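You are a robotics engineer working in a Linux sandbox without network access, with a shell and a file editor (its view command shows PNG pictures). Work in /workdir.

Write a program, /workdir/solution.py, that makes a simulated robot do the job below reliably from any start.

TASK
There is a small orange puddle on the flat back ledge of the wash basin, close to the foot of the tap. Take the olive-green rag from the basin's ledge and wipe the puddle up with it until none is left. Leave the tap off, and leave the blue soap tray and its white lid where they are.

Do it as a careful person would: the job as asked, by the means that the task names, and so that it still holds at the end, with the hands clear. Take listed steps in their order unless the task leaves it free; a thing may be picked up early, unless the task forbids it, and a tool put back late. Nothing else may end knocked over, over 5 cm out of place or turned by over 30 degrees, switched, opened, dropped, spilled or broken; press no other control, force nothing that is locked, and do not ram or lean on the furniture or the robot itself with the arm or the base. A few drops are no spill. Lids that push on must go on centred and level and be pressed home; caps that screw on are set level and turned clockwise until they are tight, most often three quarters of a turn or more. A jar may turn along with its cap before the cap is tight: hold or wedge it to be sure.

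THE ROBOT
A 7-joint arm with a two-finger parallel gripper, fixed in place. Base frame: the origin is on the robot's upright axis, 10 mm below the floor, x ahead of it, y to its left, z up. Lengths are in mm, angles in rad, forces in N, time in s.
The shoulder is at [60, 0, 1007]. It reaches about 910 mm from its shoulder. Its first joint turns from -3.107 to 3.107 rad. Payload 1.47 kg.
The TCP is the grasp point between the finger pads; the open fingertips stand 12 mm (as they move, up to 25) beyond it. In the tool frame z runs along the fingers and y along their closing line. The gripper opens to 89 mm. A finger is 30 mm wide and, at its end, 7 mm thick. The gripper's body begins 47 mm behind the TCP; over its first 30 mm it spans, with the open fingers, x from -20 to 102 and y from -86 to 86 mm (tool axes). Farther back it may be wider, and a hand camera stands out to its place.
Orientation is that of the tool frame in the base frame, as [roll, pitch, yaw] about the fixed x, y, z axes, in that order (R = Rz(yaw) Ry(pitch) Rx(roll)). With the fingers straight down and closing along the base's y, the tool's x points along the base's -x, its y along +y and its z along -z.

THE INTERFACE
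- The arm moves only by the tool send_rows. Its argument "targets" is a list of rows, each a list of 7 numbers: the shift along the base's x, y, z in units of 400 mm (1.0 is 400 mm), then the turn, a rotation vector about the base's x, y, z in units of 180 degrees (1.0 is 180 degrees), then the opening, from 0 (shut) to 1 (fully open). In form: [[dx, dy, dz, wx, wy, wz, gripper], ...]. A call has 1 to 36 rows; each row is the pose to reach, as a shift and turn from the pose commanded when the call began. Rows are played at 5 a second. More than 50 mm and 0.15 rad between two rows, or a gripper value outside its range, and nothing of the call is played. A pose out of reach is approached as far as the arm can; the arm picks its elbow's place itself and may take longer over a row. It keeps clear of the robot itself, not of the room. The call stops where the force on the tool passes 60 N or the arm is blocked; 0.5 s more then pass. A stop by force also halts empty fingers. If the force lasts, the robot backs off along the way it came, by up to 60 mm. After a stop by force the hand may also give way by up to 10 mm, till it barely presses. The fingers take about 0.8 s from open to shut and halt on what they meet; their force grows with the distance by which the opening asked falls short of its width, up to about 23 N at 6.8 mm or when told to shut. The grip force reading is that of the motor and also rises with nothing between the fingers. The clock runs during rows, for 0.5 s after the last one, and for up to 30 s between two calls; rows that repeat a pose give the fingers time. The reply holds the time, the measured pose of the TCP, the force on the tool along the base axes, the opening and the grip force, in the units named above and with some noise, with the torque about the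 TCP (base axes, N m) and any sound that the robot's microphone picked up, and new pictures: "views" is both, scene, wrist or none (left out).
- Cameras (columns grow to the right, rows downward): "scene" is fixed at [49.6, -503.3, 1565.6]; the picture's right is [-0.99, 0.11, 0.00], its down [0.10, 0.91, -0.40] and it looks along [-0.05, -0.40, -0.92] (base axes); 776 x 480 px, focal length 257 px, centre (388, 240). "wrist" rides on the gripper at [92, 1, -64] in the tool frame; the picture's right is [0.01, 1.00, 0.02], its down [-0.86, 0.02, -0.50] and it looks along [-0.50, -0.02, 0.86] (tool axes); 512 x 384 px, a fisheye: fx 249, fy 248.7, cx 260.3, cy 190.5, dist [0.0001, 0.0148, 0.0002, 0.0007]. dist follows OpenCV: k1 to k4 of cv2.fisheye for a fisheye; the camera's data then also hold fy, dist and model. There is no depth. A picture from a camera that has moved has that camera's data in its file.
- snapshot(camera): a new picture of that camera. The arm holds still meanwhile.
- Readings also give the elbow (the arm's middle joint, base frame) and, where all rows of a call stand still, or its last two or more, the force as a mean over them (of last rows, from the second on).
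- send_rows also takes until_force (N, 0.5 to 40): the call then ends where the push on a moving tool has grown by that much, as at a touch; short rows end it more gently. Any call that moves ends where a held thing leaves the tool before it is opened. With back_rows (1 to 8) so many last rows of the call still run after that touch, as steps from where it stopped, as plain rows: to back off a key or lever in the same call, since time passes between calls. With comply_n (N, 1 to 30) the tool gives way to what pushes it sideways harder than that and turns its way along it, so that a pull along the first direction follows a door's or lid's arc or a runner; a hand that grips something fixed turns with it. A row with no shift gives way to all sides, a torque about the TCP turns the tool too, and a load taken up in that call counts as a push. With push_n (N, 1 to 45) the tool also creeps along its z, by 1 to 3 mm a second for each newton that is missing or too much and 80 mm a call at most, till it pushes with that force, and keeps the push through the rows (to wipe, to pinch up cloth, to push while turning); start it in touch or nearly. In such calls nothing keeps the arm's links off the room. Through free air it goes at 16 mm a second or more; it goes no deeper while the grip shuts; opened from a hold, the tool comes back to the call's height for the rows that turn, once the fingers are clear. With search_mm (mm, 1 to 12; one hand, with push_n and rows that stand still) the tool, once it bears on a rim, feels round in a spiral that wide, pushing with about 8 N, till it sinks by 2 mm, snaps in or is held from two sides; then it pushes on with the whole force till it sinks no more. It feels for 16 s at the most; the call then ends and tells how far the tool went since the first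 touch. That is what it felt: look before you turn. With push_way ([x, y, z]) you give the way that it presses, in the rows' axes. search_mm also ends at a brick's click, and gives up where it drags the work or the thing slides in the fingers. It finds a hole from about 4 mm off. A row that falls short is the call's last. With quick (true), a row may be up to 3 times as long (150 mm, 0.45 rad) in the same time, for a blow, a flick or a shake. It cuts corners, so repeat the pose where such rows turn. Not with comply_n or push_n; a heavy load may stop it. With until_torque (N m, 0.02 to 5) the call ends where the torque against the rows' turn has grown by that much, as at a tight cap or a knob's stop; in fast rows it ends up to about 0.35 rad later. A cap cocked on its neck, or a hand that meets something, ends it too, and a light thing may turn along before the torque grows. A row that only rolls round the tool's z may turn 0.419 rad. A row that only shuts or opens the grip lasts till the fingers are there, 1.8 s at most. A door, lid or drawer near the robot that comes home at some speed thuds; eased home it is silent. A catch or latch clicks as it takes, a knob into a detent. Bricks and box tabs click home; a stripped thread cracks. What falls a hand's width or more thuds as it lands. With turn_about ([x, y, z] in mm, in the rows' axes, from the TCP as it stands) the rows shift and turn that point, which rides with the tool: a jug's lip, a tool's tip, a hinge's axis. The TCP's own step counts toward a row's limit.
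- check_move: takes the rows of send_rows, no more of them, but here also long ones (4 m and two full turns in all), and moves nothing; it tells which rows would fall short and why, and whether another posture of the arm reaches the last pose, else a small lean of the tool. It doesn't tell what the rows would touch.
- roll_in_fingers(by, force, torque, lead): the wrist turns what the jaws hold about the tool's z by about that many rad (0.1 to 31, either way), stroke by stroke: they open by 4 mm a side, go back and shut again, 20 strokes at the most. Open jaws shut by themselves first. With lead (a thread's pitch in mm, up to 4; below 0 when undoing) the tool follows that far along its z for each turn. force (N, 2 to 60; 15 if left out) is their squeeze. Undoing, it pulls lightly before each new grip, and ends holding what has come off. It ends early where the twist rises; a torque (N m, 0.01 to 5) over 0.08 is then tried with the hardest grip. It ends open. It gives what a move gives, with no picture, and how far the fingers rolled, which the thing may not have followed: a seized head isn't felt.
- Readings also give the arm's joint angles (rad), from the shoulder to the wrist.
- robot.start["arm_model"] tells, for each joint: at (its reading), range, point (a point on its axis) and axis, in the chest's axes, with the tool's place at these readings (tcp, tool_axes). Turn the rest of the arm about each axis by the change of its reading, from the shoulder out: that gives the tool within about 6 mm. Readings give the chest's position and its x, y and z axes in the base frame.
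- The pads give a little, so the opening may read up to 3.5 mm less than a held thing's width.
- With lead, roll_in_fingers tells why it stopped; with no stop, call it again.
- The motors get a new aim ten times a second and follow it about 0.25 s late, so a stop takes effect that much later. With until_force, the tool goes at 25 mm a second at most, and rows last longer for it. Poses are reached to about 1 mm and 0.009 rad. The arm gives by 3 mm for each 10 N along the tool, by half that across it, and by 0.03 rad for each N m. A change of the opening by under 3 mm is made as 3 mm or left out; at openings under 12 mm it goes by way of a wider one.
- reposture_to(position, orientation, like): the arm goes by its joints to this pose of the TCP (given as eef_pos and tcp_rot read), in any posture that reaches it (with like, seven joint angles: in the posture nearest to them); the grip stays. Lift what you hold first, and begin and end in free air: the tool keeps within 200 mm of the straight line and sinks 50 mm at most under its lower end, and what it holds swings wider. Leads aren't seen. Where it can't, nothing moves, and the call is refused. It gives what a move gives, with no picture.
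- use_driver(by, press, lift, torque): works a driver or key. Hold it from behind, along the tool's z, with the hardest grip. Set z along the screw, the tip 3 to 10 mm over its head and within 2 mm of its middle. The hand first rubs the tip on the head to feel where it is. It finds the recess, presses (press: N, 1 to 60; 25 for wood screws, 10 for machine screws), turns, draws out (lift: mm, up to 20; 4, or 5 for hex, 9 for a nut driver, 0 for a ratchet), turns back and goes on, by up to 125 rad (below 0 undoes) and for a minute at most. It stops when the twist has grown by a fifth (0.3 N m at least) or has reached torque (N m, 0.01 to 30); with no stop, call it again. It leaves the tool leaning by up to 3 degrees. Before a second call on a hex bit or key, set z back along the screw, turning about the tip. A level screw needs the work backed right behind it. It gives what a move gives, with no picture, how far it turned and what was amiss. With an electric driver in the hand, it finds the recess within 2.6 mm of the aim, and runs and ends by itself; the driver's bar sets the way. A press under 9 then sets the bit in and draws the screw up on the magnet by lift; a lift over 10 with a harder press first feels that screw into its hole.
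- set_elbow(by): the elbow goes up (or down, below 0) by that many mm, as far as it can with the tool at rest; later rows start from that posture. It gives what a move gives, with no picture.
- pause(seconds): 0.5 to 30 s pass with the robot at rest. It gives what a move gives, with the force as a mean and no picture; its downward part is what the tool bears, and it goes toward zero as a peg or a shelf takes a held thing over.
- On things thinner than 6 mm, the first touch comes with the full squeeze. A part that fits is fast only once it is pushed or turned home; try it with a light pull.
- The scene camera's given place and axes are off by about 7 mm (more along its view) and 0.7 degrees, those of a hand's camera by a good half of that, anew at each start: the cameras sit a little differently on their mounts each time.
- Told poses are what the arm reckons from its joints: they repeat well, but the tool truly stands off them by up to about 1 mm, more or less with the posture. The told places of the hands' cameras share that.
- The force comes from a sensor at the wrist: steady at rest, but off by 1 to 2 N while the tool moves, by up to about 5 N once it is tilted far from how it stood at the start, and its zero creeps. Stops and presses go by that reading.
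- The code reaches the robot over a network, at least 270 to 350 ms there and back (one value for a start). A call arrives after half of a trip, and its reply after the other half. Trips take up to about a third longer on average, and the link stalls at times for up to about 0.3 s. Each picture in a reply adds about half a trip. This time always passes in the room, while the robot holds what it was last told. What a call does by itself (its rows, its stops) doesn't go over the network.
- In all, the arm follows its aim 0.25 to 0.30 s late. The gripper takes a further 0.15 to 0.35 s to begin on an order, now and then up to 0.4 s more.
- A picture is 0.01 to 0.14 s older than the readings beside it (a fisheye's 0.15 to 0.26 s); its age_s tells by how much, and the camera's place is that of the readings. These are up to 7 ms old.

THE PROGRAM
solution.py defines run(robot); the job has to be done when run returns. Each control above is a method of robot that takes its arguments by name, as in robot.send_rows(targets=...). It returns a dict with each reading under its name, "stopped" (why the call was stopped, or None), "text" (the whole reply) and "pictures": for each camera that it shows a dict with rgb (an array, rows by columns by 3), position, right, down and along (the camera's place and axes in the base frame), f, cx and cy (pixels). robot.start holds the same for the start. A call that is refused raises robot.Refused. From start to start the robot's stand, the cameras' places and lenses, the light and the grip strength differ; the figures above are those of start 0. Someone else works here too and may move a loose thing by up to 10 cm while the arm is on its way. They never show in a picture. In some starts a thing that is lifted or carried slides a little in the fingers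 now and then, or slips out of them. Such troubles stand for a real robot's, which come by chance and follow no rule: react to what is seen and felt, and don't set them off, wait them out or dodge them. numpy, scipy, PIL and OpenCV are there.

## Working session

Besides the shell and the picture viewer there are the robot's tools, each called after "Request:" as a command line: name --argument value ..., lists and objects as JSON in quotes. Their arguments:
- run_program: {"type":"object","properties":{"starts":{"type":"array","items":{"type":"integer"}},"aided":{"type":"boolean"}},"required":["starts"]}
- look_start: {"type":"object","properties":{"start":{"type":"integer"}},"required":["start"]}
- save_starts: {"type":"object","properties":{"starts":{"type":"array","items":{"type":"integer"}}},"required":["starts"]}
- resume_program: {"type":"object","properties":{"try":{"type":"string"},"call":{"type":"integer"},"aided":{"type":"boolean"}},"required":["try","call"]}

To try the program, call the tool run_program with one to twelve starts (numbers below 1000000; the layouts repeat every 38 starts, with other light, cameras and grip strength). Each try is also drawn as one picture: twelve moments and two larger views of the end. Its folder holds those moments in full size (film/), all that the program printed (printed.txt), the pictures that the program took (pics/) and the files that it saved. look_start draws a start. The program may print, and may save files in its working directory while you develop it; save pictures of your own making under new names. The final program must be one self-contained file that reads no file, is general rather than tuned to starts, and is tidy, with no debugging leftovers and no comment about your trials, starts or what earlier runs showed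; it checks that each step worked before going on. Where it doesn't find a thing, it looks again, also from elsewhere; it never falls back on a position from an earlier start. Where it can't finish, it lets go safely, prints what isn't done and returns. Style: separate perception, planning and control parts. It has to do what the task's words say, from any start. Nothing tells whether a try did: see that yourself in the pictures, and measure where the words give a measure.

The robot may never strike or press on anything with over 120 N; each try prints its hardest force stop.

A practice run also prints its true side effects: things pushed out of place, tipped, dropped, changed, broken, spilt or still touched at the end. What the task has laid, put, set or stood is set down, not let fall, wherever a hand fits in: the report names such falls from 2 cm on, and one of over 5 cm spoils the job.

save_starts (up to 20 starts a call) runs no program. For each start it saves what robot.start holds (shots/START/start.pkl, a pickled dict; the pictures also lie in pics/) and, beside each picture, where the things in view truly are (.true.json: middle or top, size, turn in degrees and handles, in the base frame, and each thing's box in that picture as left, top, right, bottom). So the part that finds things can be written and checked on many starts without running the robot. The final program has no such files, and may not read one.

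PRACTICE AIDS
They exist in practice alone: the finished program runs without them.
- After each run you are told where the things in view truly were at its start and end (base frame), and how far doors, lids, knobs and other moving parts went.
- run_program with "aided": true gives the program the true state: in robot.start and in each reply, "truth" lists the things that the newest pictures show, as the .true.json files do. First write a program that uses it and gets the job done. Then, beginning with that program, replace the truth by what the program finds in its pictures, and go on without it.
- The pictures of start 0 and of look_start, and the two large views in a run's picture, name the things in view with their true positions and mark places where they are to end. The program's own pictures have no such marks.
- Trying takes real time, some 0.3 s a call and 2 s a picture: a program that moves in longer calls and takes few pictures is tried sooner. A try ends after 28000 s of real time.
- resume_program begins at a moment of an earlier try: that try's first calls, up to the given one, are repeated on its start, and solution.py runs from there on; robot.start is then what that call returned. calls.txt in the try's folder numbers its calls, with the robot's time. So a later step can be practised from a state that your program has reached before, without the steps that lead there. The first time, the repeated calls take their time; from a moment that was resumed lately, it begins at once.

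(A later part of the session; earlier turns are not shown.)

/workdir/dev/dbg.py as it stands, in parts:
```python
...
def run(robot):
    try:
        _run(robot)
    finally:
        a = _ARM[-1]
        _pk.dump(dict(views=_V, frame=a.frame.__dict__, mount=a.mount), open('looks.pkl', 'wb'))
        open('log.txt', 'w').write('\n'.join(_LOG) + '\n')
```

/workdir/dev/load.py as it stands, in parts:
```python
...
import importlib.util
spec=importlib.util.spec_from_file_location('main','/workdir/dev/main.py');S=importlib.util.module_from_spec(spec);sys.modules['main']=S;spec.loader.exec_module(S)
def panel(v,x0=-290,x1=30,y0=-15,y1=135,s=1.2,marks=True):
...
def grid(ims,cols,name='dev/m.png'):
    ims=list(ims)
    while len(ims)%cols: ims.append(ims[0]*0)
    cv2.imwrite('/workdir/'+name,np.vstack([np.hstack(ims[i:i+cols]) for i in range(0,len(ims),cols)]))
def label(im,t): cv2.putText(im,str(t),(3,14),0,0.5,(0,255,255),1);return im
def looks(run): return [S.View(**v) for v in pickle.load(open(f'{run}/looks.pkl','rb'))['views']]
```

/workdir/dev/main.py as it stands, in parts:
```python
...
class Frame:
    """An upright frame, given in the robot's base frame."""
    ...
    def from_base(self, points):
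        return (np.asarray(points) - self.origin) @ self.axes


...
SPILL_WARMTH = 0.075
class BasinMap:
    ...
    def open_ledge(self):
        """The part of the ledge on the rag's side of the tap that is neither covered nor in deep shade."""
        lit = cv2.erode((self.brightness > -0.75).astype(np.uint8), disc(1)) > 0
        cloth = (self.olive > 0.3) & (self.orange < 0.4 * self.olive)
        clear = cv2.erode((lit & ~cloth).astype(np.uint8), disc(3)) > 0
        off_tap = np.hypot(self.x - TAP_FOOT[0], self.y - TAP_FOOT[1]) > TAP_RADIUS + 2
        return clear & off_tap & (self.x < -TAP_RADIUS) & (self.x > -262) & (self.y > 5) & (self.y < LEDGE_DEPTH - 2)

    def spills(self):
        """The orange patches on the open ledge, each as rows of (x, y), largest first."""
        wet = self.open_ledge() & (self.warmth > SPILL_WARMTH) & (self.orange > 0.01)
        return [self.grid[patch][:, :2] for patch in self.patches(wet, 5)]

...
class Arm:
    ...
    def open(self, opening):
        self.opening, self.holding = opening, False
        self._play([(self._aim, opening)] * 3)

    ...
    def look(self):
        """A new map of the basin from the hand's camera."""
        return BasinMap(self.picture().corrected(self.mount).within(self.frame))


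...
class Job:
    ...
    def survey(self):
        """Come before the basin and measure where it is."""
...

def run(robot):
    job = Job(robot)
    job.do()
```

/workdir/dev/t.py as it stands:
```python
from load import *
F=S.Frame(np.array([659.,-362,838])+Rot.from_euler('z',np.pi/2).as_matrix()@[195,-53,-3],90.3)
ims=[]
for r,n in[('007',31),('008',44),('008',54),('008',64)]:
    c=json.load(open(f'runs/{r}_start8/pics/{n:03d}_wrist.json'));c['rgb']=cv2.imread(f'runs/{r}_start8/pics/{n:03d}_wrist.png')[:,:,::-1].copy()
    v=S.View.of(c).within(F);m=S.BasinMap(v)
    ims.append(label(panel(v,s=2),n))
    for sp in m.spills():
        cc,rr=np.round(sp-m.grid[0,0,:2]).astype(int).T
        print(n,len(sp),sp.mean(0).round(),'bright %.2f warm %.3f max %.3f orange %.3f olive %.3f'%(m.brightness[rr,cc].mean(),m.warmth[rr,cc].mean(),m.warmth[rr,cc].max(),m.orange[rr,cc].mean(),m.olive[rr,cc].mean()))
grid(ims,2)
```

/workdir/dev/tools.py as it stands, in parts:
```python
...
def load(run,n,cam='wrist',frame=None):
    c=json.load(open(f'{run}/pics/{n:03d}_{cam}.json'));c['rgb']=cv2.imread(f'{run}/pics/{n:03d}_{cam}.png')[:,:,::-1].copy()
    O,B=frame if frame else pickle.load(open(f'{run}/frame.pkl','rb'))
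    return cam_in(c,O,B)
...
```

View /workdir/dev/m.png

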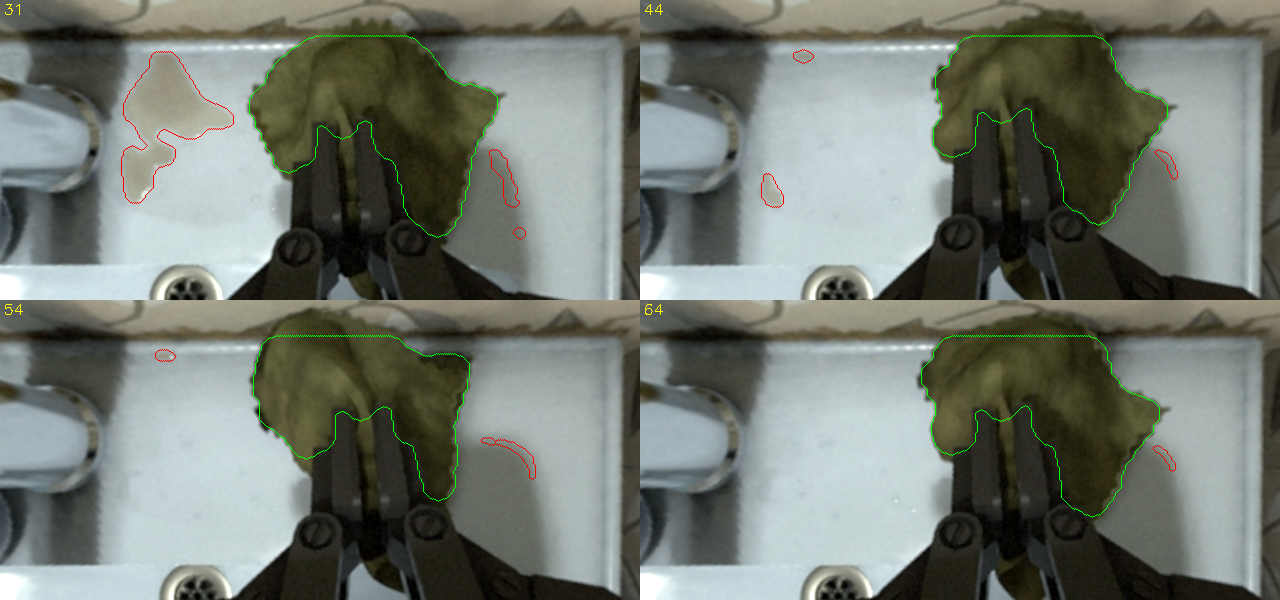

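```bash
cd /workdir; python3 - <<'E'
s=open('dev/main.py').read()
s=s.replace('''        wet = self.open_ledge() & (self.warmth > SPILL_WARMTH) & (self.orange > 0.01)
''','''        shade = np.maximum(-self.brightness - 0.3, 0)
        wet = self.open_ledge() & (self.warmth > SPILL_WARMTH + 0.25 * shade) & (self.orange > 0.02 + 0.05 * shade)
''')
open('dev/main.py','w').write(s)
E
python3 dev/t.py; cat dev/main.py dev/dbg.py > solution.py
```

```text
31 1707 [-52.  44.] bright -0.28 warm 0.200 max 0.280 orange 0.070 olive 0.131
44 87 [-36.  81.] bright -0.21 warm 0.127 max 0.177 orange 0.046 olive 0.080
44 24 [-51.  13.] bright -0.34 warm 0.118 max 0.169 orange 0.047 olive 0.071
54 25 [-52.  13.] bright -0.32 warm 0.112 max 0.160 orange 0.051 olive 0.062
```

Request:
run_program --starts '[0,10,21]'

```text
start 0: the program ran to its end; ended at 125 s after 55 calls; force stops 0; side effects: none; picture: runs/010_start0/film.png
truly, at the start (base frame, mm): wiping rag middle [205.0, -717.0, 856.0], its own corners [[293.0, -695.0, 870.0], [190.0, -800.0, 872.0], [187.0, -797.0, 866.0], [291.0, -695.0, 872.0]], 48% lying open
truly, at the end (base frame, mm): wiping rag middle [203.0, -713.0, 858.0], its own corners [[285.0, -684.0, 880.0], [193.0, -797.0, 874.0], [189.0, -792.0, 867.0], [283.0, -682.0, 880.0]], 46% lying open; basin tap middle [335.0, -576.0, 959.0], turned to 0.0 degrees (shut 0.0, open 90.0); soap case lid middle [368.0, -507.0, 865.0], turned -174.0 degrees; soap case middle [447.0, -396.0, 861.0], turned -116.0 degrees
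truly, parts that move: basin tap turns from 0 (shut) to 90 (open) degrees: 0 at the start, 0 to 0 on the way, 0 at the end

start 10: the program ran to its end; ended at 125 s after 56 calls; force stops 0; side effects: none; picture: runs/010_start10/film.png
truly, at the start (base frame, mm): wiping rag middle [256.0, -692.0, 846.0], its own corners [[342.0, -663.0, 860.0], [247.0, -776.0, 862.0], [244.0, -773.0, 856.0], [340.0, -664.0, 862.0]], 48% lying open; soap case middle [479.0, -350.0, 851.0], turned -122.0 degrees; soap case lid middle [413.0, -471.0, 855.0], turned -177.0 degrees; basin tap middle [376.0, -542.0, 949.0], turned to 0.0 degrees (shut 0.0, open 90.0)
truly, at the end (base frame, mm): wiping rag middle [266.0, -675.0, 851.0], its own corners [[319.0, -664.0, 841.0], [294.0, -720.0, 870.0], [290.0, -725.0, 860.0], [318.0, -632.0, 853.0]], 31% lying open; basin tap middle [376.0, -542.0, 949.0], turned to 0.0 degrees (shut 0.0, open 90.0); soap case lid middle [413.0, -471.0, 855.0], turned -177.0 degrees; soap case middle [479.0, -350.0, 851.0], turned -122.0 degrees
truly, parts that move: basin tap turns from 0 (shut) to 90 (open) degrees: 0 at the start, 0 to 0 on the way, 0 at the end

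start 21: the program crashed; ended at 47 s after 22 calls; force stops 0; side effects: none; picture: runs/010_start21/film.png
truly, at the start (base frame, mm): wiping rag middle [625.0, -481.0, 840.0], its own corners [[683.0, -411.0, 855.0], [663.0, -557.0, 857.0], [659.0, -556.0, 851.0], [681.0, -412.0, 856.0]], 48% lying open; basin tap middle [646.0, -290.0, 943.0], turned to 0.0 degrees (shut 0.0, open 90.0); soap case lid middle [634.0, -208.0, 850.0], turned -159.0 degrees
truly, at the end (base frame, mm): wiping rag middle [625.0, -481.0, 840.0], its own corners [[683.0, -411.0, 854.0], [663.0, -557.0, 856.0], [659.0, -556.0, 850.0], [681.0, -413.0, 856.0]], 48% lying open; basin tap middle [646.0, -290.0, 943.0], turned to 0.0 degrees (shut 0.0, open 90.0); soap case lid middle [634.0, -208.0, 850.0], turned -159.0 degrees; soap case middle [639.0, -75.0, 846.0], turned -55.0 degrees
truly, parts that move: basin tap turns from 0 (shut) to 90 (open) degrees: 0 at the start, 0 to 0 on the way, 0 at the end
Traceback (most recent call last):
  File "solution.py", line 738, in run
    _run(robot)
    ~~~~^^^^^^^
  File "solution.py", line 710, in run
    job.do()
    ~~~~~~^^
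  File "solution.py", line 698, in do
    self.take_rag()
    ~~~~~~~~~~~~~^^
  File "solution.py", line 657, in take_rag
    self.arm.touch(ledge_pose(*point, LOWEST_HEIGHT))
    ~~~~~~~~~~~~~~^^^^^^^^^^^^^^^^^^^^^^^^^^^^^^^^^^^
  File "solution.py", line 520, in touch
    raise Trouble("nothing was felt under the fingers")
<run_path>.Trouble: nothing was felt under the fingers
```

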